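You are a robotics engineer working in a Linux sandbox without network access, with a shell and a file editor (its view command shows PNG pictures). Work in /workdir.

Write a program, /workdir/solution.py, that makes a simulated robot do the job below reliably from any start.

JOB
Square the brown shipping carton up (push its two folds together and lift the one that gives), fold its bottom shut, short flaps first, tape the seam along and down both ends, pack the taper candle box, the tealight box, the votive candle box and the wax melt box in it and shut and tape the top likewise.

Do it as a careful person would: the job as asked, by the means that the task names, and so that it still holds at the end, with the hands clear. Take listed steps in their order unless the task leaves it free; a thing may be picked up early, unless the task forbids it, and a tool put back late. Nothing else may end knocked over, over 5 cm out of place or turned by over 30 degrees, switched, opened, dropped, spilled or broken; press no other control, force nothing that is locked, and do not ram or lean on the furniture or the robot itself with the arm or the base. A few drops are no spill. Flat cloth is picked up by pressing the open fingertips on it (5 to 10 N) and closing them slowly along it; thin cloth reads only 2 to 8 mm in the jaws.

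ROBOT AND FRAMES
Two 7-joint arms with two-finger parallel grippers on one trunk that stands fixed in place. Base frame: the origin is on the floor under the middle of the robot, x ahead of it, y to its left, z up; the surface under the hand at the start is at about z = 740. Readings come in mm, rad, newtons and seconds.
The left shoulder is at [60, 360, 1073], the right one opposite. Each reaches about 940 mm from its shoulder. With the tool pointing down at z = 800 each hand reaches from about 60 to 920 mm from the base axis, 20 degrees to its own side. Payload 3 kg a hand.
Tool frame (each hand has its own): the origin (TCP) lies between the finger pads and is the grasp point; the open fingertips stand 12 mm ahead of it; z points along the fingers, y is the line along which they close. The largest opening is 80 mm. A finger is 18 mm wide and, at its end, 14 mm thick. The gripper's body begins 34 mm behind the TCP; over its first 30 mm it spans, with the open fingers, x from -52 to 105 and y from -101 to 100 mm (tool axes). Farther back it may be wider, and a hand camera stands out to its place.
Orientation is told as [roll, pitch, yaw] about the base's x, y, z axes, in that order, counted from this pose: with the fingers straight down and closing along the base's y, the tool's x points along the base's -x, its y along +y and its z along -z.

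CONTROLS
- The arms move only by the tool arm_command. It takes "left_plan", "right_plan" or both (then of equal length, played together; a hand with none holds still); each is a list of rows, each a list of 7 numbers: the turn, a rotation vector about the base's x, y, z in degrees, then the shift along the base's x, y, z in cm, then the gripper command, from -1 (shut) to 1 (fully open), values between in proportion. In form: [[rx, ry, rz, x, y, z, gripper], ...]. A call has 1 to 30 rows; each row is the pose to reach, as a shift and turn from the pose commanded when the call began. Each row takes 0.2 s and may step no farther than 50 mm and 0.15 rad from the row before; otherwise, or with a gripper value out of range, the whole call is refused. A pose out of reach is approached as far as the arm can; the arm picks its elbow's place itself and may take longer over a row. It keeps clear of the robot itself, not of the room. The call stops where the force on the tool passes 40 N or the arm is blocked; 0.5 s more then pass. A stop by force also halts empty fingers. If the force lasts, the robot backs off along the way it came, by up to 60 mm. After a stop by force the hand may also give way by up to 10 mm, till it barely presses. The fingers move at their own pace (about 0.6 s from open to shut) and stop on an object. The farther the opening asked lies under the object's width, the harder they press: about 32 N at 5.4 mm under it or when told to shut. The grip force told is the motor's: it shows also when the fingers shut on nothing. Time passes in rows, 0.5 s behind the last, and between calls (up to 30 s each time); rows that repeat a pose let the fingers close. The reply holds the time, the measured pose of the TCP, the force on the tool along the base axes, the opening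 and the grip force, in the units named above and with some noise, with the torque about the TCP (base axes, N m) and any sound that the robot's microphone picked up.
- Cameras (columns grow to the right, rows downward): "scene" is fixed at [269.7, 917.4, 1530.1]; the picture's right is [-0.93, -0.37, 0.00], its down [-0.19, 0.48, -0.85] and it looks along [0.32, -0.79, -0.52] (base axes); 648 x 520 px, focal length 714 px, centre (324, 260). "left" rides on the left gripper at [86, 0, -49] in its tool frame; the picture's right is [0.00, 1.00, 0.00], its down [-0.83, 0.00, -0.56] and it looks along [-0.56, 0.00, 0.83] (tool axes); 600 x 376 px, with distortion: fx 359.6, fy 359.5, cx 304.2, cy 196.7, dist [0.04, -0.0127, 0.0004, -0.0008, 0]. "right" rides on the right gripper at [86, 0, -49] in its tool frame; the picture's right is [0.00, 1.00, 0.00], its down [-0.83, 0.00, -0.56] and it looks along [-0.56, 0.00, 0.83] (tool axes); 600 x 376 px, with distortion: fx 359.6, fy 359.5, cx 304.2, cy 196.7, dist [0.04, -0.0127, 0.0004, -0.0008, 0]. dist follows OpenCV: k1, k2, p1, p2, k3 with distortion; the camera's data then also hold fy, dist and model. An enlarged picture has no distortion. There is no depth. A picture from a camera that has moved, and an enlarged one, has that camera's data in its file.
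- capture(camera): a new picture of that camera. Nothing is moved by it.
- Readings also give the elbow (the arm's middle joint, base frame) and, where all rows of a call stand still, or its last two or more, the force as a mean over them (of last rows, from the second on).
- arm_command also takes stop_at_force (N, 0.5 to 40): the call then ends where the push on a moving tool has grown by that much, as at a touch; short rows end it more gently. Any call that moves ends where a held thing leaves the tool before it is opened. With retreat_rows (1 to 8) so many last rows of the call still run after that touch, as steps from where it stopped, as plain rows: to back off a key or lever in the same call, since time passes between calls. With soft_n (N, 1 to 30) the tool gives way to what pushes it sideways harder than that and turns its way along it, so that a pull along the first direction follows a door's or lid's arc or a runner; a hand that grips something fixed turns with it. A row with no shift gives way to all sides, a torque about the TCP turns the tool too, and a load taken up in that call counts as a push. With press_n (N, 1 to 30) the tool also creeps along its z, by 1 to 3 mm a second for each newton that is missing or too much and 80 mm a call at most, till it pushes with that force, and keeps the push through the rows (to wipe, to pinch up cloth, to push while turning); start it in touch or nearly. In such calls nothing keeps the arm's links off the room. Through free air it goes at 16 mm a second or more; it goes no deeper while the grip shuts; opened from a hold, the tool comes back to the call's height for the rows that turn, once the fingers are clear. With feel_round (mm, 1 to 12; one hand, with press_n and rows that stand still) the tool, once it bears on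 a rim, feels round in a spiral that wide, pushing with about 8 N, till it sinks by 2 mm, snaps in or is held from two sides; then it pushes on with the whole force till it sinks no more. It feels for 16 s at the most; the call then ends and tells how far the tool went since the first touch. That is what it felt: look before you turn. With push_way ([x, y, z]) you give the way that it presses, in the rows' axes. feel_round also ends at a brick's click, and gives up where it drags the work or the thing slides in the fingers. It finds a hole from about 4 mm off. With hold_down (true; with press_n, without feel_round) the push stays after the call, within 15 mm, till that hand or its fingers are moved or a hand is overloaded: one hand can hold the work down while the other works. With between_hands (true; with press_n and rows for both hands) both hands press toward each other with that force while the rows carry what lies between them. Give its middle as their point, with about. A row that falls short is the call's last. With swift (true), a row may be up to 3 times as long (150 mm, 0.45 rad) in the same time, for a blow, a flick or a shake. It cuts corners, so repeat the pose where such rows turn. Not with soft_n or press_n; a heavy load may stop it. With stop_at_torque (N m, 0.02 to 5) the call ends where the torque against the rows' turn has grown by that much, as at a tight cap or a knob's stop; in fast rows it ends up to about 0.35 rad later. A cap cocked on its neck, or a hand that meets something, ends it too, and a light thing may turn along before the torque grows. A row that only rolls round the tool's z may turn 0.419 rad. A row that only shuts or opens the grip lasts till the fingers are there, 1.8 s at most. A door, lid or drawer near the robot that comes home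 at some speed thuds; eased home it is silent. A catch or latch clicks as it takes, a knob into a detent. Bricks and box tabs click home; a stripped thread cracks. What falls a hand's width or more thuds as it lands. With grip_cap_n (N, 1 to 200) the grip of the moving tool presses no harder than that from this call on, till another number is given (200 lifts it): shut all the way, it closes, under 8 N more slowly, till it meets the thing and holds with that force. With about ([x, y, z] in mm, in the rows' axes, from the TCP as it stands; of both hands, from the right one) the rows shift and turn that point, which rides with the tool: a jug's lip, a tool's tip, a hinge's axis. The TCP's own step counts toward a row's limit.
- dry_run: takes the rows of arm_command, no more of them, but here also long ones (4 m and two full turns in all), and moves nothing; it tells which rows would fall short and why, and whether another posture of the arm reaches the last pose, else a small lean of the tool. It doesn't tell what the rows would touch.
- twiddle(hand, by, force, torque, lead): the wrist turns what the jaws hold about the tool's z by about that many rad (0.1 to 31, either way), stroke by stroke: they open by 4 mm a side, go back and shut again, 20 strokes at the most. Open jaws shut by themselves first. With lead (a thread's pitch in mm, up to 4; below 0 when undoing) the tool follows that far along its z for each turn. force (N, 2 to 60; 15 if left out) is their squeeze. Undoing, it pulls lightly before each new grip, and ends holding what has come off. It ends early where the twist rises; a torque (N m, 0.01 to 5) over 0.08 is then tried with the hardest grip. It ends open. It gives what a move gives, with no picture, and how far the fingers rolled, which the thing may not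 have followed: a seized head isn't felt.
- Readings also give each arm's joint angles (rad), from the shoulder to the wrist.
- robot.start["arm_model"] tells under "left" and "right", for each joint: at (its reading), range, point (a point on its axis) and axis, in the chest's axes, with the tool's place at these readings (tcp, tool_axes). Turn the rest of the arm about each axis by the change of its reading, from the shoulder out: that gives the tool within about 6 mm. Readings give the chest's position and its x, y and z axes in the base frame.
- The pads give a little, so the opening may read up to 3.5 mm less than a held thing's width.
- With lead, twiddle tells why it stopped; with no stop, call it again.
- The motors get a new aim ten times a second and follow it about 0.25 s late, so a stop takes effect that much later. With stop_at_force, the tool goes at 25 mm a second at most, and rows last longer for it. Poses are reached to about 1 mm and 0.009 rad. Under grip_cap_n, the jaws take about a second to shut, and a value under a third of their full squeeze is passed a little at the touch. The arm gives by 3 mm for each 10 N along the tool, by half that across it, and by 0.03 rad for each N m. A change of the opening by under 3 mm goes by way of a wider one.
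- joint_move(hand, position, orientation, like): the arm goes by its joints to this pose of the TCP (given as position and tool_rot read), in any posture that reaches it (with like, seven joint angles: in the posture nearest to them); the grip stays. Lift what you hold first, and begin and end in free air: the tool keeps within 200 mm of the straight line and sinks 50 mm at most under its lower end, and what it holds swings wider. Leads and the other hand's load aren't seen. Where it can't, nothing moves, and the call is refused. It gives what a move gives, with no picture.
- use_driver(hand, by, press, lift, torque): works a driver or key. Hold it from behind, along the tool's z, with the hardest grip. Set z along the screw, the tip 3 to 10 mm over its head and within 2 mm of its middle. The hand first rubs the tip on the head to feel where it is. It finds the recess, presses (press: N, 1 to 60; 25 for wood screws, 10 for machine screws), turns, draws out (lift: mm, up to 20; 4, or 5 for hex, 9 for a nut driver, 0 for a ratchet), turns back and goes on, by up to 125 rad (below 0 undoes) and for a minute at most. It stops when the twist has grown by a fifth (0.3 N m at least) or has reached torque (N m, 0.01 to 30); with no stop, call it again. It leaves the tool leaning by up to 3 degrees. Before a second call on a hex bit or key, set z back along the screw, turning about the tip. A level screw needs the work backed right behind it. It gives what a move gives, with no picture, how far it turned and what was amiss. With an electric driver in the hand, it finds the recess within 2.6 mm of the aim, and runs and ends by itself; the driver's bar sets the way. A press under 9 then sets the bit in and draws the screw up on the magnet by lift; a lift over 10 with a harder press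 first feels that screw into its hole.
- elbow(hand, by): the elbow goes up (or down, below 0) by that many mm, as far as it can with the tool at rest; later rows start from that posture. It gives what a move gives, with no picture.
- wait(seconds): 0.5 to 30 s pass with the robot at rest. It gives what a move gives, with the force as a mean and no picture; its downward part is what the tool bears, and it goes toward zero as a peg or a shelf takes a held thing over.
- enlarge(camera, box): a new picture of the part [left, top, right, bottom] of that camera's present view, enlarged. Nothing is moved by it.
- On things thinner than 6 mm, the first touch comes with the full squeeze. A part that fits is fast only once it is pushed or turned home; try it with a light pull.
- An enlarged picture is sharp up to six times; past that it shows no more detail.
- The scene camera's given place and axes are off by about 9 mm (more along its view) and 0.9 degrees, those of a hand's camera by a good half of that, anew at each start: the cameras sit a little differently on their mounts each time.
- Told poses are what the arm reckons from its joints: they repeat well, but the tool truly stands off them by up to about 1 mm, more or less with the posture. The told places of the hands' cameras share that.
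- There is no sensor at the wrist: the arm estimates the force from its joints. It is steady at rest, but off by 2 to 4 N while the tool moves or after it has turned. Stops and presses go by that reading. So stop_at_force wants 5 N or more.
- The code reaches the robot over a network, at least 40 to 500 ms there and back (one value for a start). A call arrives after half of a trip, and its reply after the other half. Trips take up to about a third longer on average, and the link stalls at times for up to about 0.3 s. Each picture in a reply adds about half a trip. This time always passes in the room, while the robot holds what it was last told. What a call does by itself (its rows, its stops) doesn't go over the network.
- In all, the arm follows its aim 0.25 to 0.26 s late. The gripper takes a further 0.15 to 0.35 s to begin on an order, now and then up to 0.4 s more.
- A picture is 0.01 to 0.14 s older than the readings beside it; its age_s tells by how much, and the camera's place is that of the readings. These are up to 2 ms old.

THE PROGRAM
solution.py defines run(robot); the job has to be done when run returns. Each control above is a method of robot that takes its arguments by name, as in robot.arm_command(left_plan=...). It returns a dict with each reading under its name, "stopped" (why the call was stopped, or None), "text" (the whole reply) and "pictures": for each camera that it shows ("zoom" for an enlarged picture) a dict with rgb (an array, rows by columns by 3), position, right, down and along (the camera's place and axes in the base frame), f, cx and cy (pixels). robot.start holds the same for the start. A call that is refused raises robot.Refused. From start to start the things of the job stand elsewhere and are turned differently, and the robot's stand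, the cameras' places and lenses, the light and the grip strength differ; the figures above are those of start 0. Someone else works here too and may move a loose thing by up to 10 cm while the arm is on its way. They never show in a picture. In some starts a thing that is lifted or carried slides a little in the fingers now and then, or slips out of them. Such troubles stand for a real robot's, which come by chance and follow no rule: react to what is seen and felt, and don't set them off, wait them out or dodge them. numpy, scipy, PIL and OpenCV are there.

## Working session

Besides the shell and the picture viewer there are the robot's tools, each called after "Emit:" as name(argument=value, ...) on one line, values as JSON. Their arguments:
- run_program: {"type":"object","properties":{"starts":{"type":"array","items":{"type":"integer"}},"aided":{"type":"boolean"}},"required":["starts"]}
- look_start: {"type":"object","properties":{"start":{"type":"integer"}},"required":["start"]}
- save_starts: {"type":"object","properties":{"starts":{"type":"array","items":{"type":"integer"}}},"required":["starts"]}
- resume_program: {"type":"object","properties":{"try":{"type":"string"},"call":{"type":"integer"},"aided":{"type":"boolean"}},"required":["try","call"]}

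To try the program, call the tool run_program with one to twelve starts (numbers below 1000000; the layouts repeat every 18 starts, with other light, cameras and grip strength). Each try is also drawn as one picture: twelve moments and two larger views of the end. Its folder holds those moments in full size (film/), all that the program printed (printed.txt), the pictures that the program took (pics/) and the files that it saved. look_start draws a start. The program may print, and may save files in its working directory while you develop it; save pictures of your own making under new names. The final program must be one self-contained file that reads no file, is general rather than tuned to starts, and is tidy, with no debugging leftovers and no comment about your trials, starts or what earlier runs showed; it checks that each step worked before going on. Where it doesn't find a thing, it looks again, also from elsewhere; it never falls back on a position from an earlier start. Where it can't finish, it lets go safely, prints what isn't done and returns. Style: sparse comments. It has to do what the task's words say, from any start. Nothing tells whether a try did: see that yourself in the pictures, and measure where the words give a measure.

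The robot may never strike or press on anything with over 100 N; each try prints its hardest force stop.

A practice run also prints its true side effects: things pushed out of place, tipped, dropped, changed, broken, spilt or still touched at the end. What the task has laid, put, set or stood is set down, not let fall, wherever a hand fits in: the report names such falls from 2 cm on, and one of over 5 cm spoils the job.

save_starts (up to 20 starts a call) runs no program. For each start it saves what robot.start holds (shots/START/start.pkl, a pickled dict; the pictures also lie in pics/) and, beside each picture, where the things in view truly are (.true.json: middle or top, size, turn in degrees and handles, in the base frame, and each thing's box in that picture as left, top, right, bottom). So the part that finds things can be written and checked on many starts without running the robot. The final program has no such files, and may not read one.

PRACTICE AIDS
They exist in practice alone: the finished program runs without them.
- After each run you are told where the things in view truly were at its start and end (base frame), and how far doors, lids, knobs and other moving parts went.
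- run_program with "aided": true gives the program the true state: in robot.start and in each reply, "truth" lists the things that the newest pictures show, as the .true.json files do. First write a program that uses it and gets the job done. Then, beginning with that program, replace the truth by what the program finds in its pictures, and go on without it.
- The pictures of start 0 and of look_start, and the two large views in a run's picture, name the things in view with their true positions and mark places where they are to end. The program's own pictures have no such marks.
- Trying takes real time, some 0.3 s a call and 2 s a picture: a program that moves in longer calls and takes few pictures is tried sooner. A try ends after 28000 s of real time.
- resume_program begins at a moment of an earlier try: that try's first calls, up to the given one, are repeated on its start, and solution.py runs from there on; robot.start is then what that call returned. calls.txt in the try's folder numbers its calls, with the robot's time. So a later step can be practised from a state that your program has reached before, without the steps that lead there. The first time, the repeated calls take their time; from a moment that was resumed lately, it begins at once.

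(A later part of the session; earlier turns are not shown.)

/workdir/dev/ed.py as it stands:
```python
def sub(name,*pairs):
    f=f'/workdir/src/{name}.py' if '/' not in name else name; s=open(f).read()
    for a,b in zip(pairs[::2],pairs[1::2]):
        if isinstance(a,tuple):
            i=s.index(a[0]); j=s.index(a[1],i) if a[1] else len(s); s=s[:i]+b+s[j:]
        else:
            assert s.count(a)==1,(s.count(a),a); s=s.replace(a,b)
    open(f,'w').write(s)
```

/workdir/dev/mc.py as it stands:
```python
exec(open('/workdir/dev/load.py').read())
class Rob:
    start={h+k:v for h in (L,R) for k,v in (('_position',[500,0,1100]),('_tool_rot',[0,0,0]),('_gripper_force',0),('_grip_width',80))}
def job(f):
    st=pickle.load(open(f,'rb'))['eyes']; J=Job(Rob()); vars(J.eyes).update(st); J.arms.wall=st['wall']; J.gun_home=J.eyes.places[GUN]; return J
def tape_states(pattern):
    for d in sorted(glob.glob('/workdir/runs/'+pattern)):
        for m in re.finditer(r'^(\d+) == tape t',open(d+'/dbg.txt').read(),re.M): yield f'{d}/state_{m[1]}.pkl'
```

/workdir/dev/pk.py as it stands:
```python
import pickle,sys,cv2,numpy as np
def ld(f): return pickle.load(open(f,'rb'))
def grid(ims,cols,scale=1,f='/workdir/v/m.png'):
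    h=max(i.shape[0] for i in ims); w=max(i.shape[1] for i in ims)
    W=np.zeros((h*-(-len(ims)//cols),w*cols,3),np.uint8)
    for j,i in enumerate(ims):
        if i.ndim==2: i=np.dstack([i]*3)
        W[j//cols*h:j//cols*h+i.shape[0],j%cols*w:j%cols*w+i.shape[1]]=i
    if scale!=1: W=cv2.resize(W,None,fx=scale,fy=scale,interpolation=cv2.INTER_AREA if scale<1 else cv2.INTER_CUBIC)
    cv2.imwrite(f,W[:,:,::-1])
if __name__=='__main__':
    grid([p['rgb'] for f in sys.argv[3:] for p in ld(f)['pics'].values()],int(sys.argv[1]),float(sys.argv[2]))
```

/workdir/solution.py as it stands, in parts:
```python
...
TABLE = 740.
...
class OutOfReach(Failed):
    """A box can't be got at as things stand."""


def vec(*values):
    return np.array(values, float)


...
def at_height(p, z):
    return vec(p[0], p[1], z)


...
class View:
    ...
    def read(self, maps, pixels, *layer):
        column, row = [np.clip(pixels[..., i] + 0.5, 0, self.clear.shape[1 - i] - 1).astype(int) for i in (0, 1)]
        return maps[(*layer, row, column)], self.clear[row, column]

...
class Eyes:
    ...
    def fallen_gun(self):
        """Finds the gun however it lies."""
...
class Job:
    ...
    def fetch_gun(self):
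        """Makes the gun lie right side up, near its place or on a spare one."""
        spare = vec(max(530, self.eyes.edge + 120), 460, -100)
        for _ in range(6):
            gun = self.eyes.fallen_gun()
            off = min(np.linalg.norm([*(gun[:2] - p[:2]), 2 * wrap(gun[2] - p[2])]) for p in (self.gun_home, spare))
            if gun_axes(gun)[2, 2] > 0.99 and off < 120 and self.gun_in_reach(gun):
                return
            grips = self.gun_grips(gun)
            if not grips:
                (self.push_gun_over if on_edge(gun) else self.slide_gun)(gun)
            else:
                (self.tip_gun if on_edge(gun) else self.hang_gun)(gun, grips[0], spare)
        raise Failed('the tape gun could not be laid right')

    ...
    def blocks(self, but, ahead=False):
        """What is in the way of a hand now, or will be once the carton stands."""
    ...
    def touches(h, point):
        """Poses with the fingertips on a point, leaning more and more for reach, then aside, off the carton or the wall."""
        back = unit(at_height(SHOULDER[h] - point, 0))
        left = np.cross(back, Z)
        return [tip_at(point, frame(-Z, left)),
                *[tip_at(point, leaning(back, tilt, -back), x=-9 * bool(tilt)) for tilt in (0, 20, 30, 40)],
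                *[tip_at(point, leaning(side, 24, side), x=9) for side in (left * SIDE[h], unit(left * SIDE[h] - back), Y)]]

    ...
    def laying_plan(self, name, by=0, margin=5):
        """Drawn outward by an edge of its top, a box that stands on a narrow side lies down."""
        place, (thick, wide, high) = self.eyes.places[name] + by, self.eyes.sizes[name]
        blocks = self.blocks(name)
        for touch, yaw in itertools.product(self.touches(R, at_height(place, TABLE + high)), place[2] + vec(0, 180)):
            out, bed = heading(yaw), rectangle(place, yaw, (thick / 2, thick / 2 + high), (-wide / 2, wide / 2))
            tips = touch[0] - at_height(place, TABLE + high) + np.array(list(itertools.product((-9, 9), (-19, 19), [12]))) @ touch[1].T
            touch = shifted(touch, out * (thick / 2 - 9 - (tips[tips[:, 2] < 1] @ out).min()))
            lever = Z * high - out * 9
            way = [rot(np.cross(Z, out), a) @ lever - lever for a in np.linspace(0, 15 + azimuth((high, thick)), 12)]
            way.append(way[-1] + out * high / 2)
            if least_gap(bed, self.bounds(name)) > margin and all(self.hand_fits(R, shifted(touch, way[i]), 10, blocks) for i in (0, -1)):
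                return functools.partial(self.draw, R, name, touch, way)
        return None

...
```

Emit:
resume_program(try="070_start128", call=522, aided=true)

```text
start 128: the program ran to its end; ended at 1096 s after 99 calls; force stops 0; side effects: none; picture: runs/074_start128/film.png
truly, at the start (base frame, mm): brown shipping carton middle [530.0, 55.0, 742.0], turned -90.0 degrees; taper candle box middle [435.0, -343.0, 753.0], turned 113.0 degrees; brown shipping carton inside top [485.0, 55.0, 828.0], turned -90.0 degrees; tealight box middle [583.0, -304.0, 757.0], turned -93.0 degrees; votive candle box middle [837.0, -135.0, 761.0], turned -136.0 degrees; wax melt box middle [704.0, -440.0, 754.0], turned 137.0 degrees; brown shipping carton left wall middle [530.0, 90.0, 749.0], turned to 2.0 degrees (shut 90.0, open 0.0); brown shipping carton left top flap middle [620.0, 90.0, 749.0], turned to 0.0 degrees (shut 90.0, open 0.0); brown shipping carton front top flap middle [624.0, 55.0, 742.0], turned to 0.0 degrees (shut 90.0, open 0.0); brown shipping carton left bottom flap middle [440.0, 90.0, 749.0], turned to 0.0 degrees (shut 90.0, open 0.0); red tape gun middle [754.0, 221.0, 769.0], turned -80.0 degrees; brown shipping carton front bottom flap middle [436.0, 55.0, 742.0], turned to 0.0 degrees (shut 90.0, open 0.0); brown shipping carton right wall middle [530.0, -150.0, 745.0], turned to 2.0 degrees (shut 90.0, open 0.0); brown shipping carton right bottom flap middle [440.0, -150.0, 745.0], turned to -0.0 degrees (shut 90.0, open 0.0); brown shipping carton back wall middle [530.0, -115.0, 752.0], turned to 178.0 degrees (shut 90.0, open 0.0); brown shipping carton right top flap middle [620.0, -150.0, 745.0],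 turned to -0.0 degrees (shut 90.0, open 0.0)
truly, at the end (base frame, mm): brown shipping carton middle [468.0, 109.0, 792.0], turned 20.0 degrees; taper candle box middle [529.0, 40.0, 760.0], turned 66.0 degrees; tealight box middle [528.0, 40.0, 791.0], turned -114.0 degrees; votive candle box middle [438.0, 35.0, 768.0], turned -27.0 degrees; wax melt box middle [441.0, 30.0, 803.0], turned -26.0 degrees; brown shipping carton front top flap middle [468.0, 109.0, 886.0], turned to 0.1 degrees (shut 90.0, open 0.0); brown shipping carton back top flap middle [532.0, -53.0, 886.0], turned to -1.5 degrees (shut 90.0, open 0.0); brown shipping carton left top flap middle [385.0, -13.0, 882.0], turned to -0.3 degrees (shut 90.0, open 0.0); brown shipping carton right top flap middle [615.0, 70.0, 882.0], turned to 0.0 degrees (shut 90.0, open 0.0); brown shipping carton back wall middle [532.0, -52.0, 792.0], turned to 92.0 degrees (shut 90.0, open 0.0); brown shipping carton left wall middle [385.0, -12.0, 792.0], turned to 88.0 degrees (shut 90.0, open 0.0); brown shipping carton right wall middle [615.0, 70.0, 792.0], turned to 88.0 degrees (shut 90.0, open 0.0); brown shipping carton front bottom flap middle [483.0, 69.0, 742.0], turned to 90.0 degrees (shut 90.0, open 0.0); brown shipping carton left bottom flap middle [426.0, 3.0, 745.0], turned to 89.7 degrees (shut 90.0, open 0.0); brown shipping carton back bottom flap middle [518.0, -11.0, 742.0], turned to 90.0 degrees (shut 90.0, open 0.0); brown shipping carton right bottom flap middle [575.0, 54.0, 745.0], turned to 89.7 degrees (shut 90.0, open 0.0)
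truly, parts that move: brown shipping carton left wall turns from 90 (shut) to 0 (open) degrees: 2 at the start, 2 to 132.1 on the way, 88 at the end; brown shipping carton left top flap turns from 90 (shut) to 0 (open) degrees: 0 at the start, -0.3 to 0 on the way, -0.3 at the end; brown shipping carton front top flap turns from 90 (shut) to 0 (open) degrees: 0 at the start, -0.5 to 1 on the way, 0.1 at the end; brown shipping carton left bottom flap turns from 90 (shut) to 0 (open) degrees: 0 at the start, 0 to 121.6 on the way, 89.7 at the end; brown shipping carton front bottom flap turns from 90 (shut) to 0 (open) degrees: 0 at the start, -1.5 to 90.3 on the way, 90 at the end; brown shipping carton right wall turns from 90 (shut) to 0 (open) degrees: 2 at the start, 2 to 132.1 on the way, 88 at the end; brown shipping carton right bottom flap turns from 90 (shut) to 0 (open) degrees: -0 at the start, -0 to 120.9 on the way, 89.7 at the end; brown shipping carton back wall turns from 90 (shut) to 0 (open) degrees: 178 at the start, 47.9 to 178 on the way, 92 at the end
Packing the wax melt box: stopped in row 20 (right hand): the held thing left the tool; the commanded pose is now the measured one.
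```

```bash
cd /workdir; grep -vE "held_gun|rip" runs/071_start144/dbg.txt | cut -c1-260 | head -50; echo; grep -vE "held_gun|rip" runs/072_start127/dbg.txt | cut -c1-160 | head -30;  cut -c1-160 runs/073*/dbg.txt runs/074*/dbg.txt
```

```text
186 == folding and taping the bottom t 410
194 C 187.0 [524.  51.  21.  90.  44.  86.  37.  88.] 0.81 210
194 == tape t 420
207 fit_fallen_gun [1024.3  -24.8  131.9  822.7  -35.6   26.1] 0.64
215 fit_fallen_gun [ 868.2 -115.5 -172.3  768.6   -3.3  178.5] 0.72 [906.0, -119.0, 767.0] -172.0 176
223 fit_fallen_gun [ 869.  -115.2  188.   767.7   -2.9  177.9] 0.68
231 fit_fallen_gun [ 867.9 -115.  -172.1  768.7   -3.2  178.3] 0.71 [906.0, -119.0, 767.0] -172.0 176
233 == draw t 511
250 press 11 10.9
251 !! stopped in row 6 (right hand): the force on the tool passed its limit at 40 N (the readings are from after the stop); the commanded pose is now the me
251 FAILED Failed('stopped in row 6 (right hand): the force on the tool passed its limit at 40 N (the readings are from after the stop); the commanded pose is now the measured one') ['shut:1177', 'tape:1330', 'fetch_gun:1404', 'slide_gun:1476', 'draw:1666']
260 == folding and taping the bottom t 557
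268 C 187.0 [524.  51.  21.  90.  44.  87.  37.  88.] 0.79 219
268 == tape t 568
280 fit_fallen_gun [ 856.5  -94.4 -172.   768.8   -3.3  178.5] 0.70 [894.0, -98.0, 767.0] -172.0 176
282 == draw t 600
299 press 11 11.5
301 !! the right forearm leant on something, up to 4 N
308 C 187.0 [517.  74.  28.  90.  44.  86.  36.  90.] 0.79 214
321 fit_fallen_gun [ 816.1   49.5 -172.   768.6   -3.5  178.5] 0.66 [854.0, 46.0, 767.0] -172.0 176
323 == draw t 676
338 press 11 7.5
347 C 187.0 [515.  97.  36.  90.  44.  88.  34.  89.] 0.81 199
359 fit_fallen_gun [ 840.    65.9 -171.2  768.9   -3.4  178.7] 0.72 [878.0, 63.0, 767.0] -171.0 176
361 == draw t 749
378 press 11 10.4
385 C 187.0 [513. 100.  37.  90.  44.  88.  34.  89.] 0.80 190
397 fit_fallen_gun [ 823.   109.3 -171.8  768.4   -3.3  179. ] 0.66 [861.0, 106.0, 767.0] -172.0 176
398 == draw t 820
410 press 11 17.9
424 C 187.0 [514. 100.  37.  90.  43.  88.  37.  89.] 0.79 183
437 fit_fallen_gun [ 675.8  335.3 -163.5  768.4   -2.6  178.5] 0.73 [714.0, 337.0, 767.0] -164.0 176
437 == hang_gun t 892
461 C 187.0 [542.  80.  25.  90.  42.  86.  39.  88.] 0.81 188
473 fit_fallen_gun [563.1 457.1 -99.7 768.5  -0.1   0.5] 0.85 [560.0, 495.0, 769.0] -100.0 0
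482 C 187.0 [542.  80.  25.  90.  43.  87.  38.  87.] 0.81 208
490 found tape gun [562.4 457.5 -99.3] [-0.8  0.1] 0.7
539 !! heard: snap
563 C 187.0 [542.  80.  25.  90.  74.  85.  74.  83.] 0.71 208
563 == taped t 1200
574 taped True
574 == putting the tape gun down t 1222

212 == folding and taping the bottom t 484
222 C 187.0 [460.  -7.  15.  90.  44.  85.  36.  86.] 0.74 171
222 == tape t 498
235 fit_fallen_gun [704.5 286.9 126.5 792.8 -21.2 -90.1] 0.84 [727.0, 258.0, 789.0] 126.0 90
235 == push_gun_over t 525
250 C 187.0 [460.  -6.  15.  90.  44.  86.  36.  86.] 0.74 179
263 fit_fallen_gun [811.3 341.8  93.4 768.1  -0.1   0.5] 0.89 [822.0, 307.0, 769.0] 93.0 0
264 == draw t 596
271 press 11 8.0
286 C 187.0 [460.  -6.  15.  90.  44.  85.  36.  86.] 0.74 177
299 fit_fallen_gun [779.2 342.9  92.7 768.7  -0.2  -0.6] 0.86 [790.0, 308.0, 769.0] 93.0 0
299 == hang_gun t 659
322 C 187.0 [460.  -6.  15.  90.  44.  85.  36.  86.] 0.73 173
335 fit_fallen_gun [ 529.2  448.8 -100.   769.    -0.1    0.4] 0.86 [526.0, 487.0, 769.0] -100.0 0
347 C 187.0 [460.  -7.  15.  90.  44.  86.  36.  87.] 0.73 169
356 found tape gun [529.1 449.5 -98.8] [0.  0.1] 1.2
403 !! heard: snap
426 C 187.0 [461.  -7.  14.  89.  73.  83.  84.  84.] 0.64 161
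426 == taped t 978
438 taped True
438 == putting the tape gun down t 1004
694 == packing the wax melt box t 1236
703 C 102.7 [475.  18.  18.  91.  -0.  -0.   0.  -0.] 0.77 154
734 found wax melt box [ 499.9 -209.2    5.7] [-0.1  1.8] 89.7
734 == draw t 1285
748 press 11 8.8
759 found wax melt box [ 517.9 -208.2  -83. ]
765 grip 50.8 30.8
775 set_down [0.4 0.1 0.4]
522 == packing the wax melt box t 945
532 C 102.7 [498.  31.  21.  92.  -1.   0.  -1.  -0.] 0.72 162
537 found wax melt box [ 726.1 -536.8  -42.3] [0.1 0.2] 0.7
537 == draw t 966
547 press 11 8.3
553 found wax melt box [ 726.2 -497.6  -42.9] [-0.8  0.4] 0.1
558 grip 50.6 41.1
561 !! heard: thud stopped in row 20 (right hand): the held thing left the tool; the commanded pose is now the measured one
561 FAILED Failed('stopped in row 20 (right hand): the held thing left the tool; the commanded pose is now the measured one') ['pack:1746', '<genexpr>:1746', 'l
569 == packing the wax melt box t 1015
578 C 102.7 [498.  31.  21.  92.  -1.   0.   0.  -0.] 0.75 156
603 found wax melt box [ 574.5 -194.  -113.7] [-0.5  1. ] 0.3
608 grip 50.6 40.6
616 set_down [-0.2 -1.6  0.6]
```

```bash
cd /workdir && ./lg 071 144 240 252 r | cut -c1-170; ./lg 071 144 299 301 r| cut -c1-170; ./lg 071 144 330 340 r | cut -c1-170; python3 dev/pk.py 2 0.8 runs/071_start144/look_280* runs/071_start144/look_321*
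```

```text
240 r [872 -159 862] [0 0.35 -2.9] [4 -3.3 2.9] [0.12 1.05 0.19 1.09 -0.24 0.67 -3.03] [370 -306 1160] 9.9
241 r [872 -160 816] [0 0.35 -2.9] [2.7 -2.4 2.3] [0.13 1.14 0.18 1.05 -0.26 0.62 -3.02] [377 -304 1131] 9.9
243 r [872 -160 814] [0 0.35 -2.9] [3.1 -3.3 4.1] [0.13 1.14 0.18 1.04 -0.26 0.62 -3.03] [377 -304 1130] 9.8
244 r [872 -161 813] [0 0.35 -2.9] [2.5 -4.4 7.9] [0.13 1.15 0.18 1.04 -0.25 0.62 -3.03] [377 -305 1129] 9.8
245 r [873 -160 813] [0 0.35 -2.9] [1.6 -5.2 10] [0.13 1.15 0.19 1.04 -0.25 0.62 -3.03] [377 -305 1128] 9.8
246 r [872 -161 813] [-0 0.35 -2.9] [2.1 -5.7 11.1] [0.12 1.15 0.19 1.04 -0.25 0.61 -3.03] [377 -305 1129] 9.6
247 r [873 -160 812] [-0 0.35 -2.9] [3.8 -5.2 11.3] [0.13 1.16 0.19 1.03 -0.25 0.62 -3.03] [377 -305 1127] 9.8
251 r [860 -146 812] [-0.01 0.36 -2.92] [2.7 -3.9 7] [0.14 1.11 0.18 1.12 -0.26 0.57 -2.99] [374 -301 1142] 9.8
252 r [861 -145 1019] [-0.01 0.36 -2.92] [4.6 -2.8 3] [0.1 0.82 0.25 1.11 -0.23 0.88 -3] [342 -310 1231] 9.9
299 r [863 -138 812] [0 0.36 -2.86] [2.8 -6.2 15.2] [0.14 1.13 0.21 1.08 -0.29 0.59 -3.02] [375 -300 1134] 9.8
300 r [823 3 812] [0 0.36 -2.87] [3.7 -4.7 13.8] [0.37 1.19 0.15 0.95 -0.29 0.66 -2.82] [358 -232 1113] 9.8
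330 r [806 38 1056] [0 0.67 -2.77] [3.8 -2.1 1.4] [0.2 0.76 0.41 1.29 -0.62 0.53 -2.66] [320 -274 1251] 9.9
331 r [816 49 863] [-0 0.7 -2.65] [4.6 -2.8 1.9] [0.25 1.1 0.32 1.18 -0.72 0.23 -2.69] [361 -257 1145] 9.9
332 r [816 50 816] [-0 0.7 -2.65] [5.1 -2.1 1.6] [0.27 1.21 0.29 1.1 -0.73 0.2 -2.68] [365 -250 1110] 9.9
334 r [816 51 815] [-0 0.7 -2.65] [4.2 -1.8 5.5] [0.27 1.22 0.29 1.09 -0.73 0.19 -2.68] [365 -250 1109] 9.9
336 r [815 52 814] [-0.01 0.7 -2.65] [2.6 -1.1 9.7] [0.28 1.22 0.29 1.09 -0.73 0.19 -2.68] [365 -249 1108] 10.1
337 r [816 51 815] [-0.01 0.7 -2.65] [2 -1 10] [0.27 1.22 0.29 1.09 -0.73 0.19 -2.68] [365 -250 1107] 10.2
338 r [815 51 814] [-0 0.71 -2.64] [-0.3 0.1 19] [0.28 1.22 0.28 1.1 -0.74 0.18 -2.67] [365 -249 1108] 10.4
339 r [837 68 814] [0 0.71 -2.64] [2 -5 18.4] [0.31 1.37 0.35 0.83 -0.68 0.3 -2.8] [361 -234 1061] 9.8
340 r [835 67 851] [0.01 0.69 -2.64] [5.3 -2.9 2.4] [0.29 1.25 0.36 0.94 -0.69 0.33 -2.78] [363 -241 1099] 9.9
```

View /workdir/v/m.png

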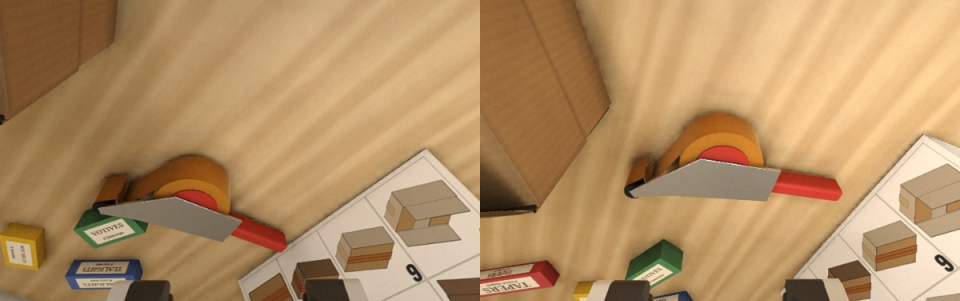

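```bash
cd /workdir && cat > /tmp/e1.py <<'EOF'
exec(open('/workdir/dev/ed.py').read())
sub('d_job','''        for _ in range(6):
            gun = self.eyes.fallen_gun()''','''        for _ in range(8):
            gun = self.eyes.fallen_gun()''',
'''        blocks = self.blocks(name)
        for touch, yaw in itertools.product(self.touches(R, at_height(place, TABLE + high)), place[2] + vec(0, 180)):''',
'''        blocks, top = self.blocks(name), at_height(place, TABLE + high)
        for touch, yaw in itertools.product(self.touches(R, top), place[2] + vec(0, 180)):''',
'touch[0] - at_height(place, TABLE + high) + np','touch[0] - top + np')
sub('a_base',"A box can't be got at as things stand.","A thing can't be got at as things stand.")
EOF
python3 /tmp/e1.py && ./mk final && cp -r src dev/src075 && python3 - <<'EOF'
import ast,re
s=open('/workdir/solution.py').read(); t=ast.parse(s)
for n in ast.walk(t):
    if isinstance(n,(ast.FunctionDef,ast.ClassDef)) and len(re.findall(r'\b'+n.name+r'\b',s))<2: print('unused',n.name)
    if isinstance(n,ast.FunctionDef):
        st={x.id for x in ast.walk(n) if isinstance(x,ast.Name) and isinstance(x.ctx,ast.Store)}|{a.arg for a in n.args.args}; ld={x.id for x in ast.walk(n) if isinstance(x,ast.Name) and isinstance(x.ctx,ast.Load)}
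        if st-ld-{'_','self'}: print(n.name,st-ld)
print(len(s.splitlines()),max(map(len,s.splitlines())))
EOF
python3 /tmp/t.py | tail -2
```

```text
unused run
1768 138
[ 726.1 -536.6  -42.4] ('right', [array([0., 0., 0.]), array([ 0., 10.,  0.]), array([ 0., 20.,  0.]), array([ 0., 30.,  0.]), array([ 0., 40.,  0.])])
{'moved': (154, 154), 'side': (37, 37), 'end': (59, 59)}
```

Emit:
run_program(starts=[152,153,154,155,156,157,158,159,160,161,162,163])

```text
start 152: the program ran to its end; ended at 1149 s after 612 calls; force stops 0; side effects: none; picture: runs/075_start152/film.png
truly, at the start (base frame, mm): taper candle box middle [462.0, -467.0, 753.0], turned -57.0 degrees; brown shipping carton inside top [445.0, 15.0, 828.0], turned -67.0 degrees; tealight box middle [813.0, -171.0, 757.0], turned 144.0 degrees; votive candle box middle [635.0, -348.0, 761.0], turned -5.0 degrees; wax melt box middle [822.0, -453.0, 754.0], turned -132.0 degrees; brown shipping carton left wall middle [472.0, 65.0, 749.0], turned to 2.0 degrees (shut 90.0, open 0.0); brown shipping carton left top flap middle [555.0, 100.0, 749.0], turned to 0.0 degrees (shut 90.0, open 0.0); brown shipping carton front top flap middle [572.0, 69.0, 742.0], turned to 0.0 degrees (shut 90.0, open 0.0); brown shipping carton left bottom flap middle [389.0, 30.0, 749.0], turned to 0.0 degrees (shut 90.0, open 0.0); brown shipping carton front bottom flap middle [399.0, -4.0, 742.0], turned to 0.0 degrees (shut 90.0, open 0.0); brown shipping carton back wall middle [552.0, -124.0, 752.0], turned to 178.0 degrees (shut 90.0, open 0.0); brown shipping carton back top flap middle [638.0, -87.0, 752.0], turned to 0.0 degrees (shut 90.0, open 0.0); brown shipping carton back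 bottom flap middle [466.0, -160.0, 752.0], turned to 0.0 degrees (shut 90.0, open 0.0); brown shipping carton right wall middle [566.0, -156.0, 745.0], turned to 2.0 degrees (shut 90.0, open 0.0); brown shipping carton right top flap middle [649.0, -121.0, 745.0], turned to -0.0 degrees (shut 90.0, open 0.0); brown shipping carton right bottom flap middle [483.0, -191.0, 745.0], turned to -0.0 degrees (shut 90.0, open 0.0)
truly, at the end (base frame, mm): brown shipping carton middle [466.0, 114.0, 792.0], turned 21.0 degrees; brown shipping carton back top flap middle [515.0, -7.0, 843.0], turned to 90.3 degrees (shut 90.0, open 0.0); brown shipping carton back wall middle [531.0, -48.0, 792.0], turned to 90.7 degrees (shut 90.0, open 0.0); brown shipping carton left top flap middle [425.0, 5.0, 839.0], turned to 90.0 degrees (shut 90.0, open 0.0); brown shipping carton right top flap middle [572.0, 61.0, 839.0], turned to 90.0 degrees (shut 90.0, open 0.0); brown shipping carton left wall middle [385.0, -11.0, 792.0], turned to 89.3 degrees (shut 90.0, open 0.0); brown shipping carton front top flap middle [482.0, 73.0, 843.0], turned to 90.2 degrees (shut 90.0, open 0.0)
truly, parts that move: brown shipping carton left wall turns from 90 (shut) to 0 (open) degrees: 2 at the start, 2 to 133.3 on the way, 89.3 at the end; brown shipping carton left top flap turns from 90 (shut) to 0 (open) degrees: 0 at the start, 0 to 103.8 on the way, 90 at the end; brown shipping carton front top flap turns from 90 (shut) to 0 (open) degrees: 0 at the start, -0.4 to 90.3 on the way, 90.2 at the end; brown shipping carton left bottom flap turns from 90 (shut) to 0 (open) degrees: 0 at the start, 0 to 120 on the way, 89.7 at the end; brown shipping carton front bottom flap turns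 from 90 (shut) to 0 (open) degrees: 0 at the start, -1.5 to 90.3 on the way, 90 at the end; brown shipping carton back wall turns from 90 (shut) to 0 (open) degrees: 178 at the start, 46.7 to 178 on the way, 90.7 at the end; brown shipping carton back top flap turns from 90 (shut) to 0 (open) degrees: 0 at the start, -2.6 to 90.3 on the way, 90.3 at the end; brown shipping carton back bottom flap turns from 90 (shut) to 0 (open) degrees: 0 at the start, -3 to 90.3 on the way, 90 at the end
Packing the taper candle box: the taper candle box was moved.

start 153: the program ran to its end; ended at 1194 s after 591 calls; force stops 0; side effects: none; picture: runs/075_start153/film.png
truly, at the start (base frame, mm): brown shipping carton middle [551.0, 148.0, 742.0], turned -115.0 degrees; taper candle box middle [416.0, -375.0, 753.0], turned 156.0 degrees; brown shipping carton inside top [510.0, 167.0, 828.0], turned -115.0 degrees; tealight box middle [773.0, -202.0, 757.0], turned -138.0 degrees; votive candle box middle [443.0, -263.0, 761.0], turned 17.0 degrees; wax melt box middle [724.0, -349.0, 754.0], turned -179.0 degrees; brown shipping carton left wall middle [565.0, 180.0, 749.0], turned to 2.0 degrees (shut 90.0, open 0.0); brown shipping carton left bottom flap middle [484.0, 218.0, 749.0], turned to 0.0 degrees (shut 90.0, open 0.0); brown shipping carton front bottom flap middle [466.0, 188.0, 742.0], turned to 0.0 degrees (shut 90.0, open 0.0); brown shipping carton left top flap middle [647.0, 142.0, 749.0], turned to 0.0 degrees (shut 90.0, open 0.0); brown shipping carton front top flap middle [636.0, 109.0, 742.0], turned to 0.0 degrees (shut 90.0, open 0.0); brown shipping carton right top flap middle [546.0, -76.0, 745.0], turned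 to -0.0 degrees (shut 90.0, open 0.0); red tape gun middle [771.0, 255.0, 769.0], turned -82.0 degrees; brown shipping carton back top flap middle [564.0, -46.0, 752.0], turned to 0.0 degrees (shut 90.0, open 0.0); brown shipping carton right wall middle [464.0, -38.0, 745.0], turned to 2.0 degrees (shut 90.0, open 0.0); brown shipping carton back wall middle [479.0, -6.0, 752.0], turned to 178.0 degrees (shut 90.0, open 0.0)
truly, at the end (base frame, mm): brown shipping carton middle [479.0, 110.0, 792.0], turned 20.0 degrees; brown shipping carton back top flap middle [526.0, -11.0, 843.0], turned to 90.3 degrees (shut 90.0, open 0.0); brown shipping carton back wall middle [541.0, -52.0, 792.0], turned to 90.8 degrees (shut 90.0, open 0.0); brown shipping carton right top flap middle [584.0, 56.0, 839.0], turned to 90.0 degrees (shut 90.0, open 0.0); brown shipping carton front top flap middle [494.0, 70.0, 843.0], turned to 90.2 degrees (shut 90.0, open 0.0)
truly, parts that move: brown shipping carton left wall turns from 90 (shut) to 0 (open) degrees: 2 at the start, 2 to 133.2 on the way, 89.2 at the end; brown shipping carton left bottom flap turns from 90 (shut) to 0 (open) degrees: 0 at the start, 0 to 120 on the way, 89.7 at the end; brown shipping carton front bottom flap turns from 90 (shut) to 0 (open) degrees: 0 at the start, -1.5 to 90.3 on the way, 90 at the end; brown shipping carton left top flap turns from 90 (shut) to 0 (open) degrees: 0 at the start, 0 to 103.8 on the way, 90 at the end; brown shipping carton front top flap turns from 90 (shut) to 0 (open) degrees: 0 at the start, -0.4 to 90.3 on the way, 90.2 at the end; brown shipping carton right top flap turns from 90 (shut) to 0 (open) degrees: -0 at the start, -0 to 110.1 on the way, 90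 at the end; brown shipping carton back top flap turns from 90 (shut) to 0 (open) degrees: 0 at the start, -2.9 to 90.3 on the way, 90.3 at the end; brown shipping carton right wall turns from 90 (shut) to 0 (open) degrees: 2 at the start, 2 to 89.9 on the way, 89.2 at the end

start 154: the program ran to its end; ended at 1279 s after 651 calls; force stops 0; side effects: none; picture: runs/075_start154/film.png
truly, at the start (base frame, mm): brown shipping carton middle [504.0, 92.0, 742.0], turned -90.0 degrees; taper candle box middle [544.0, -382.0, 753.0], turned 136.0 degrees; brown shipping carton inside top [460.0, 92.0, 829.0], turned -90.0 degrees; tealight box middle [792.0, -183.0, 757.0], turned 134.0 degrees; votive candle box middle [824.0, -326.0, 761.0], turned 159.0 degrees; wax melt box middle [617.0, -507.0, 754.0], turned -165.0 degrees; brown shipping carton left top flap middle [594.0, 128.0, 749.0], turned to 0.0 degrees (shut 90.0, open 0.0); brown shipping carton left wall middle [504.0, 127.0, 749.0], turned to 2.0 degrees (shut 90.0, open 0.0); brown shipping carton front top flap middle [598.0, 92.0, 742.0], turned to -0.0 degrees (shut 90.0, open 0.0); red tape gun middle [754.0, 171.0, 769.0], turned -80.0 degrees; brown shipping carton left bottom flap middle [414.0, 127.0, 749.0], turned to 0.0 degrees (shut 90.0, open 0.0); brown shipping carton front bottom flap middle [410.0, 92.0, 742.0], turned to -0.0 degrees (shut 90.0, open 0.0); brown shipping carton right top flap middle [595.0, -113.0, 745.0], turned to -0.0 degrees (shut 90.0, open 0.0); brown shipping carton right wall middle [505.0, -113.0, 745.0], turned to 2.0 degrees (shut 90.0, open 0.0); brown shipping carton back top flap middle [598.0, -77.0, 752.0], turned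 to 0.0 degrees (shut 90.0, open 0.0); brown shipping carton back wall middle [505.0, -78.0, 752.0], turned to 178.0 degrees (shut 90.0, open 0.0)
truly, at the end (base frame, mm): brown shipping carton middle [468.0, 114.0, 792.0], turned 20.0 degrees; brown shipping carton back top flap middle [514.0, -8.0, 843.0], turned to 90.3 degrees (shut 90.0, open 0.0); brown shipping carton back wall middle [529.0, -49.0, 792.0], turned to 90.5 degrees (shut 90.0, open 0.0); brown shipping carton left top flap middle [424.0, 5.0, 839.0], turned to 90.0 degrees (shut 90.0, open 0.0); brown shipping carton right top flap middle [572.0, 59.0, 839.0], turned to 90.0 degrees (shut 90.0, open 0.0); brown shipping carton left wall middle [384.0, -10.0, 792.0], turned to 89.5 degrees (shut 90.0, open 0.0); brown shipping carton front top flap middle [483.0, 73.0, 843.0], turned to 90.2 degrees (shut 90.0, open 0.0)
truly, parts that move: brown shipping carton left top flap turns from 90 (shut) to 0 (open) degrees: 0 at the start, 0 to 103.8 on the way, 90 at the end; brown shipping carton left wall turns from 90 (shut) to 0 (open) degrees: 2 at the start, 2 to 133.3 on the way, 89.5 at the end; brown shipping carton front top flap turns from 90 (shut) to 0 (open) degrees: -0 at the start, -0.4 to 90.3 on the way, 90.2 at the end; brown shipping carton left bottom flap turns from 90 (shut) to 0 (open) degrees: 0 at the start, 0 to 121.2 on the way, 89.7 at the end; brown shipping carton front bottom flap turns from 90 (shut) to 0 (open) degrees: -0 at the start, -1.5 to 90.3 on the way, 90 at the end; brown shipping carton right top flap turns from 90 (shut) to 0 (open) degrees: -0 at the start, -0 to 110 on the way, 90 at the end; brown shipping carton right wall turns from 90 (shut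) to 0 (open) degrees: 2 at the start, 2 to 89.9 on the way, 89.5 at the end; brown shipping carton back top flap turns from 90 (shut) to 0 (open) degrees: 0 at the start, -1.9 to 90.3 on the way, 90.3 at the end
Bringing the boxes within reach: the wax melt box could not be felt.

start 155: the program ran to its end; ended at 1406 s after 620 calls; force stops 0; side effects: none; picture: runs/075_start155/film.png
truly, at the start (base frame, mm): brown shipping carton middle [621.0, 10.0, 742.0], turned -77.0 degrees; taper candle box middle [574.0, -413.0, 753.0], turned -168.0 degrees; brown shipping carton inside top [578.0, -1.0, 828.0], turned -77.0 degrees; tealight box middle [901.0, -147.0, 757.0], turned 48.0 degrees; votive candle box middle [819.0, -364.0, 761.0], turned 9.0 degrees; wax melt box middle [744.0, -523.0, 754.0], turned -63.0 degrees; brown shipping carton left wall middle [613.0, 44.0, 749.0], turned to 2.0 degrees (shut 90.0, open 0.0); brown shipping carton left bottom flap middle [525.0, 23.0, 749.0], turned to 0.0 degrees (shut 90.0, open 0.0); brown shipping carton left top flap middle [700.0, 65.0, 749.0], turned to 0.0 degrees (shut 90.0, open 0.0); brown shipping carton front bottom flap middle [530.0, -12.0, 742.0], turned to 0.0 degrees (shut 90.0, open 0.0); brown shipping carton front top flap middle [712.0, 32.0, 742.0], turned to 0.0 degrees (shut 90.0, open 0.0); brown shipping carton right bottom flap middle [581.0, -211.0, 745.0], turned to -0.0 degrees (shut 90.0, open 0.0); brown shipping carton back bottom flap middle [569.0, -177.0, 752.0], turned to 0.0 degrees (shut 90.0, open 0.0); brown shipping carton back wall middle [661.0, -155.0, 752.0], turned to 178.0 degrees (shut 90.0, open 0.0); brown shipping carton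 back top flap middle [752.0, -134.0, 752.0], turned to 0.0 degrees (shut 90.0, open 0.0); red tape gun middle [871.0, 165.0, 769.0], turned -63.0 degrees
truly, at the end (base frame, mm): brown shipping carton middle [493.0, 142.0, 792.0], turned 22.0 degrees; brown shipping carton back top flap middle [545.0, 22.0, 843.0], turned to 90.3 degrees (shut 90.0, open 0.0); brown shipping carton back wall middle [561.0, -18.0, 792.0], turned to 90.7 degrees (shut 90.0, open 0.0); brown shipping carton front top flap middle [510.0, 103.0, 843.0], turned to 90.2 degrees (shut 90.0, open 0.0)
truly, parts that move: brown shipping carton left wall turns from 90 (shut) to 0 (open) degrees: 2 at the start, 2 to 133.5 on the way, 89.3 at the end; brown shipping carton left bottom flap turns from 90 (shut) to 0 (open) degrees: 0 at the start, 0 to 122.1 on the way, 89.7 at the end; brown shipping carton left top flap turns from 90 (shut) to 0 (open) degrees: 0 at the start, 0 to 103.9 on the way, 90 at the end; brown shipping carton front bottom flap turns from 90 (shut) to 0 (open) degrees: 0 at the start, -1.5 to 90.3 on the way, 90 at the end; brown shipping carton front top flap turns from 90 (shut) to 0 (open) degrees: 0 at the start, -0.3 to 90.3 on the way, 90.2 at the end; brown shipping carton right bottom flap turns from 90 (shut) to 0 (open) degrees: -0 at the start, -0 to 120.7 on the way, 89.7 at the end; brown shipping carton back bottom flap turns from 90 (shut) to 0 (open) degrees: 0 at the start, -3.1 to 90.3 on the way, 90 at the end; brown shipping carton back wall turns from 90 (shut) to 0 (open) degrees: 178 at the start, 46.5 to 178 on the way, 90.7 at the end
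Packing the tealight box: stopped in row 11 (right hand): the held thing left the tool; the commanded pose is now the measured one.

start 156: the program ran to its end; ended at 1170 s after 632 calls; force stops 0; side effects: none; picture: runs/075_start156/film.png
truly, at the start (base frame, mm): brown shipping carton middle [510.0, 182.0, 742.0], turned 89.0 degrees; taper candle box middle [591.0, -30.0, 753.0], turned 26.0 degrees; brown shipping carton inside top [554.0, 181.0, 829.0], turned 89.0 degrees; tealight box middle [769.0, -303.0, 757.0], turned -178.0 degrees; votive candle box middle [535.0, -224.0, 761.0], turned 67.0 degrees; wax melt box middle [824.0, -206.0, 754.0], turned -116.0 degrees; brown shipping carton left wall middle [509.0, 147.0, 749.0], turned to 2.0 degrees (shut 90.0, open 0.0); brown shipping carton left top flap middle [419.0, 148.0, 749.0], turned to 0.0 degrees (shut 90.0, open 0.0); brown shipping carton front top flap middle [416.0, 183.0, 742.0], turned to -0.0 degrees (shut 90.0, open 0.0); brown shipping carton left bottom flap middle [599.0, 145.0, 749.0], turned to 0.0 degrees (shut 90.0, open 0.0); brown shipping carton front bottom flap middle [604.0, 180.0, 742.0], turned to -0.0 degrees (shut 90.0, open 0.0); brown shipping carton back wall middle [512.0, 352.0, 752.0], turned to 178.0 degrees (shut 90.0, open 0.0); brown shipping carton back top flap middle [419.0, 353.0, 752.0], turned to 0.0 degrees (shut 90.0, open 0.0); brown shipping carton right wall middle [513.0, 387.0, 745.0], turned to 2.0 degrees (shut 90.0, open 0.0); brown shipping carton back bottom flap middle [606.0, 350.0, 752.0], turned to 0.0 degrees (shut 90.0, open 0.0); brown shipping carton right top flap middle [423.0, 388.0, 745.0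], turned to -0.0 degrees (shut 90.0, open 0.0)
truly, at the end (base frame, mm): brown shipping carton middle [466.0, 111.0, 792.0], turned 21.0 degrees; brown shipping carton back top flap middle [515.0, -10.0, 843.0], turned to 90.3 degrees (shut 90.0, open 0.0); brown shipping carton back wall middle [531.0, -50.0, 792.0], turned to 90.8 degrees (shut 90.0, open 0.0); brown shipping carton left top flap middle [425.0, 2.0, 839.0], turned to 90.0 degrees (shut 90.0, open 0.0); brown shipping carton right top flap middle [572.0, 58.0, 839.0], turned to 90.0 degrees (shut 90.0, open 0.0); brown shipping carton left wall middle [385.0, -14.0, 792.0], turned to 89.2 degrees (shut 90.0, open 0.0); brown shipping carton front top flap middle [482.0, 70.0, 843.0], turned to 90.2 degrees (shut 90.0, open 0.0)
truly, parts that move: brown shipping carton left wall turns from 90 (shut) to 0 (open) degrees: 2 at the start, 2 to 132.9 on the way, 89.2 at the end; brown shipping carton left top flap turns from 90 (shut) to 0 (open) degrees: 0 at the start, 0 to 103.8 on the way, 90 at the end; brown shipping carton front top flap turns from 90 (shut) to 0 (open) degrees: -0 at the start, -0.4 to 90.3 on the way, 90.2 at the end; brown shipping carton left bottom flap turns from 90 (shut) to 0 (open) degrees: 0 at the start, 0 to 120.5 on the way, 89.7 at the end; brown shipping carton front bottom flap turns from 90 (shut) to 0 (open) degrees: -0 at the start, -1.5 to 90.3 on the way, 90 at the end; brown shipping carton back wall turns from 90 (shut) to 0 (open) degrees: 178 at the start, 47.1 to 178 on the way, 90.8 at the end; brown shipping carton back top flap turns from 90 (shut) to 0 (open) degrees: 0 at the start, -2.2 to 90.3 on the way, 90.3 at the end; brown shipping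 carton right wall turns from 90 (shut) to 0 (open) degrees: 2 at the start, 2 to 132.9 on the way, 89.2 at the end
Packing the wax melt box: stopped in row 6 (right hand): the held thing left the tool; the commanded pose is now the measured one.

start 157: the program ran to its end; ended at 1353 s after 623 calls; force stops 0; side effects: none; picture: runs/075_start157/film.png
truly, at the start (base frame, mm): brown shipping carton middle [630.0, 55.0, 742.0], turned -90.0 degrees; taper candle box middle [682.0, -387.0, 753.0], turned -109.0 degrees; brown shipping carton inside top [585.0, 55.0, 828.0], turned -90.0 degrees; tealight box middle [867.0, -99.0, 757.0], turned 54.0 degrees; votive candle box middle [907.0, -242.0, 761.0], turned 7.0 degrees; wax melt box middle [516.0, -333.0, 754.0], turned 159.0 degrees; brown shipping carton left bottom flap middle [540.0, 90.0, 749.0], turned to 0.0 degrees (shut 90.0, open 0.0); brown shipping carton front bottom flap middle [536.0, 55.0, 742.0], turned to 0.0 degrees (shut 90.0, open 0.0); brown shipping carton left wall middle [630.0, 90.0, 749.0], turned to 2.0 degrees (shut 90.0, open 0.0); brown shipping carton right bottom flap middle [540.0, -150.0, 745.0], turned to -0.0 degrees (shut 90.0, open 0.0); brown shipping carton back bottom flap middle [536.0, -115.0, 752.0], turned to 0.0 degrees (shut 90.0, open 0.0); brown shipping carton right wall middle [630.0, -150.0, 745.0], turned to 2.0 degrees (shut 90.0, open 0.0); brown shipping carton left top flap middle [720.0, 90.0, 749.0], turned to 0.0 degrees (shut 90.0, open 0.0); brown shipping carton back wall middle [630.0, -115.0, 752.0], turned to 178.0 degrees (shut 90.0, open 0.0); brown shipping carton front top flap middle [724.0, 55.0,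 742.0], turned to 0.0 degrees (shut 90.0, open 0.0); brown shipping carton right top flap middle [720.0, -150.0, 745.0], turned to -0.0 degrees (shut 90.0, open 0.0)
truly, at the end (base frame, mm): brown shipping carton middle [495.0, 151.0, 792.0], turned 22.0 degrees; brown shipping carton back top flap middle [547.0, 31.0, 843.0], turned to 90.3 degrees (shut 90.0, open 0.0); brown shipping carton back wall middle [563.0, -9.0, 792.0], turned to 90.8 degrees (shut 90.0, open 0.0); brown shipping carton front top flap middle [512.0, 111.0, 843.0], turned to 90.2 degrees (shut 90.0, open 0.0)
truly, parts that move: brown shipping carton left bottom flap turns from 90 (shut) to 0 (open) degrees: 0 at the start, 0 to 121.7 on the way, 89.7 at the end; brown shipping carton front bottom flap turns from 90 (shut) to 0 (open) degrees: 0 at the start, -1.5 to 90.3 on the way, 90 at the end; brown shipping carton left wall turns from 90 (shut) to 0 (open) degrees: 2 at the start, 2 to 135 on the way, 89.2 at the end; brown shipping carton right bottom flap turns from 90 (shut) to 0 (open) degrees: -0 at the start, -0 to 121.7 on the way, 89.7 at the end; brown shipping carton back bottom flap turns from 90 (shut) to 0 (open) degrees: 0 at the start, -3 to 90.3 on the way, 90 at the end; brown shipping carton right wall turns from 90 (shut) to 0 (open) degrees: 2 at the start, 2 to 89.9 on the way, 89.2 at the end; brown shipping carton left top flap turns from 90 (shut) to 0 (open) degrees: 0 at the start, 0 to 103.8 on the way, 90 at the end; brown shipping carton back wall turns from 90 (shut) to 0 (open) degrees: 178 at the start, 45 to 178 on the way, 90.8 at the end

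start 158: the program ran to its end; ended at 1292 s after 641 calls; force stops 0; side effects: none; picture: runs/075_start158/film.png
truly, at the start (base frame, mm): brown shipping carton middle [592.0, 82.0, 742.0], turned -82.0 degrees; taper candle box middle [506.0, -334.0, 753.0], turned -123.0 degrees; brown shipping carton inside top [548.0, 76.0, 828.0], turned -82.0 degrees; tealight box middle [885.0, -47.0, 757.0], turned -78.0 degrees; votive candle box middle [652.0, -313.0, 761.0], turned 19.0 degrees; wax melt box middle [739.0, -420.0, 754.0], turned -95.0 degrees; brown shipping carton left wall middle [587.0, 116.0, 749.0], turned to 2.0 degrees (shut 90.0, open 0.0); brown shipping carton left top flap middle [676.0, 128.0, 749.0], turned to 0.0 degrees (shut 90.0, open 0.0); brown shipping carton left bottom flap middle [498.0, 104.0, 749.0], turned to 0.0 degrees (shut 90.0, open 0.0); brown shipping carton front top flap middle [685.0, 94.0, 742.0], turned to 0.0 degrees (shut 90.0, open 0.0); brown shipping carton front bottom flap middle [499.0, 69.0, 742.0], turned to 0.0 degrees (shut 90.0, open 0.0); brown shipping carton back wall middle [615.0, -87.0, 752.0], turned to 178.0 degrees (shut 90.0, open 0.0); brown shipping carton back top flap middle [708.0, -74.0, 752.0], turned to 0.0 degrees (shut 90.0, open 0.0); brown shipping carton back bottom flap middle [522.0, -99.0, 752.0], turned to 0.0 degrees (shut 90.0, open 0.0); brown shipping carton right wall middle [619.0, -122.0, 745.0], turned to 2.0 degrees (shut 90.0, open 0.0); brown shipping carton right top flap middle [708.0, -110.0, 745.0], turned to -0.0 degrees (shut 90.0, open 0.0)
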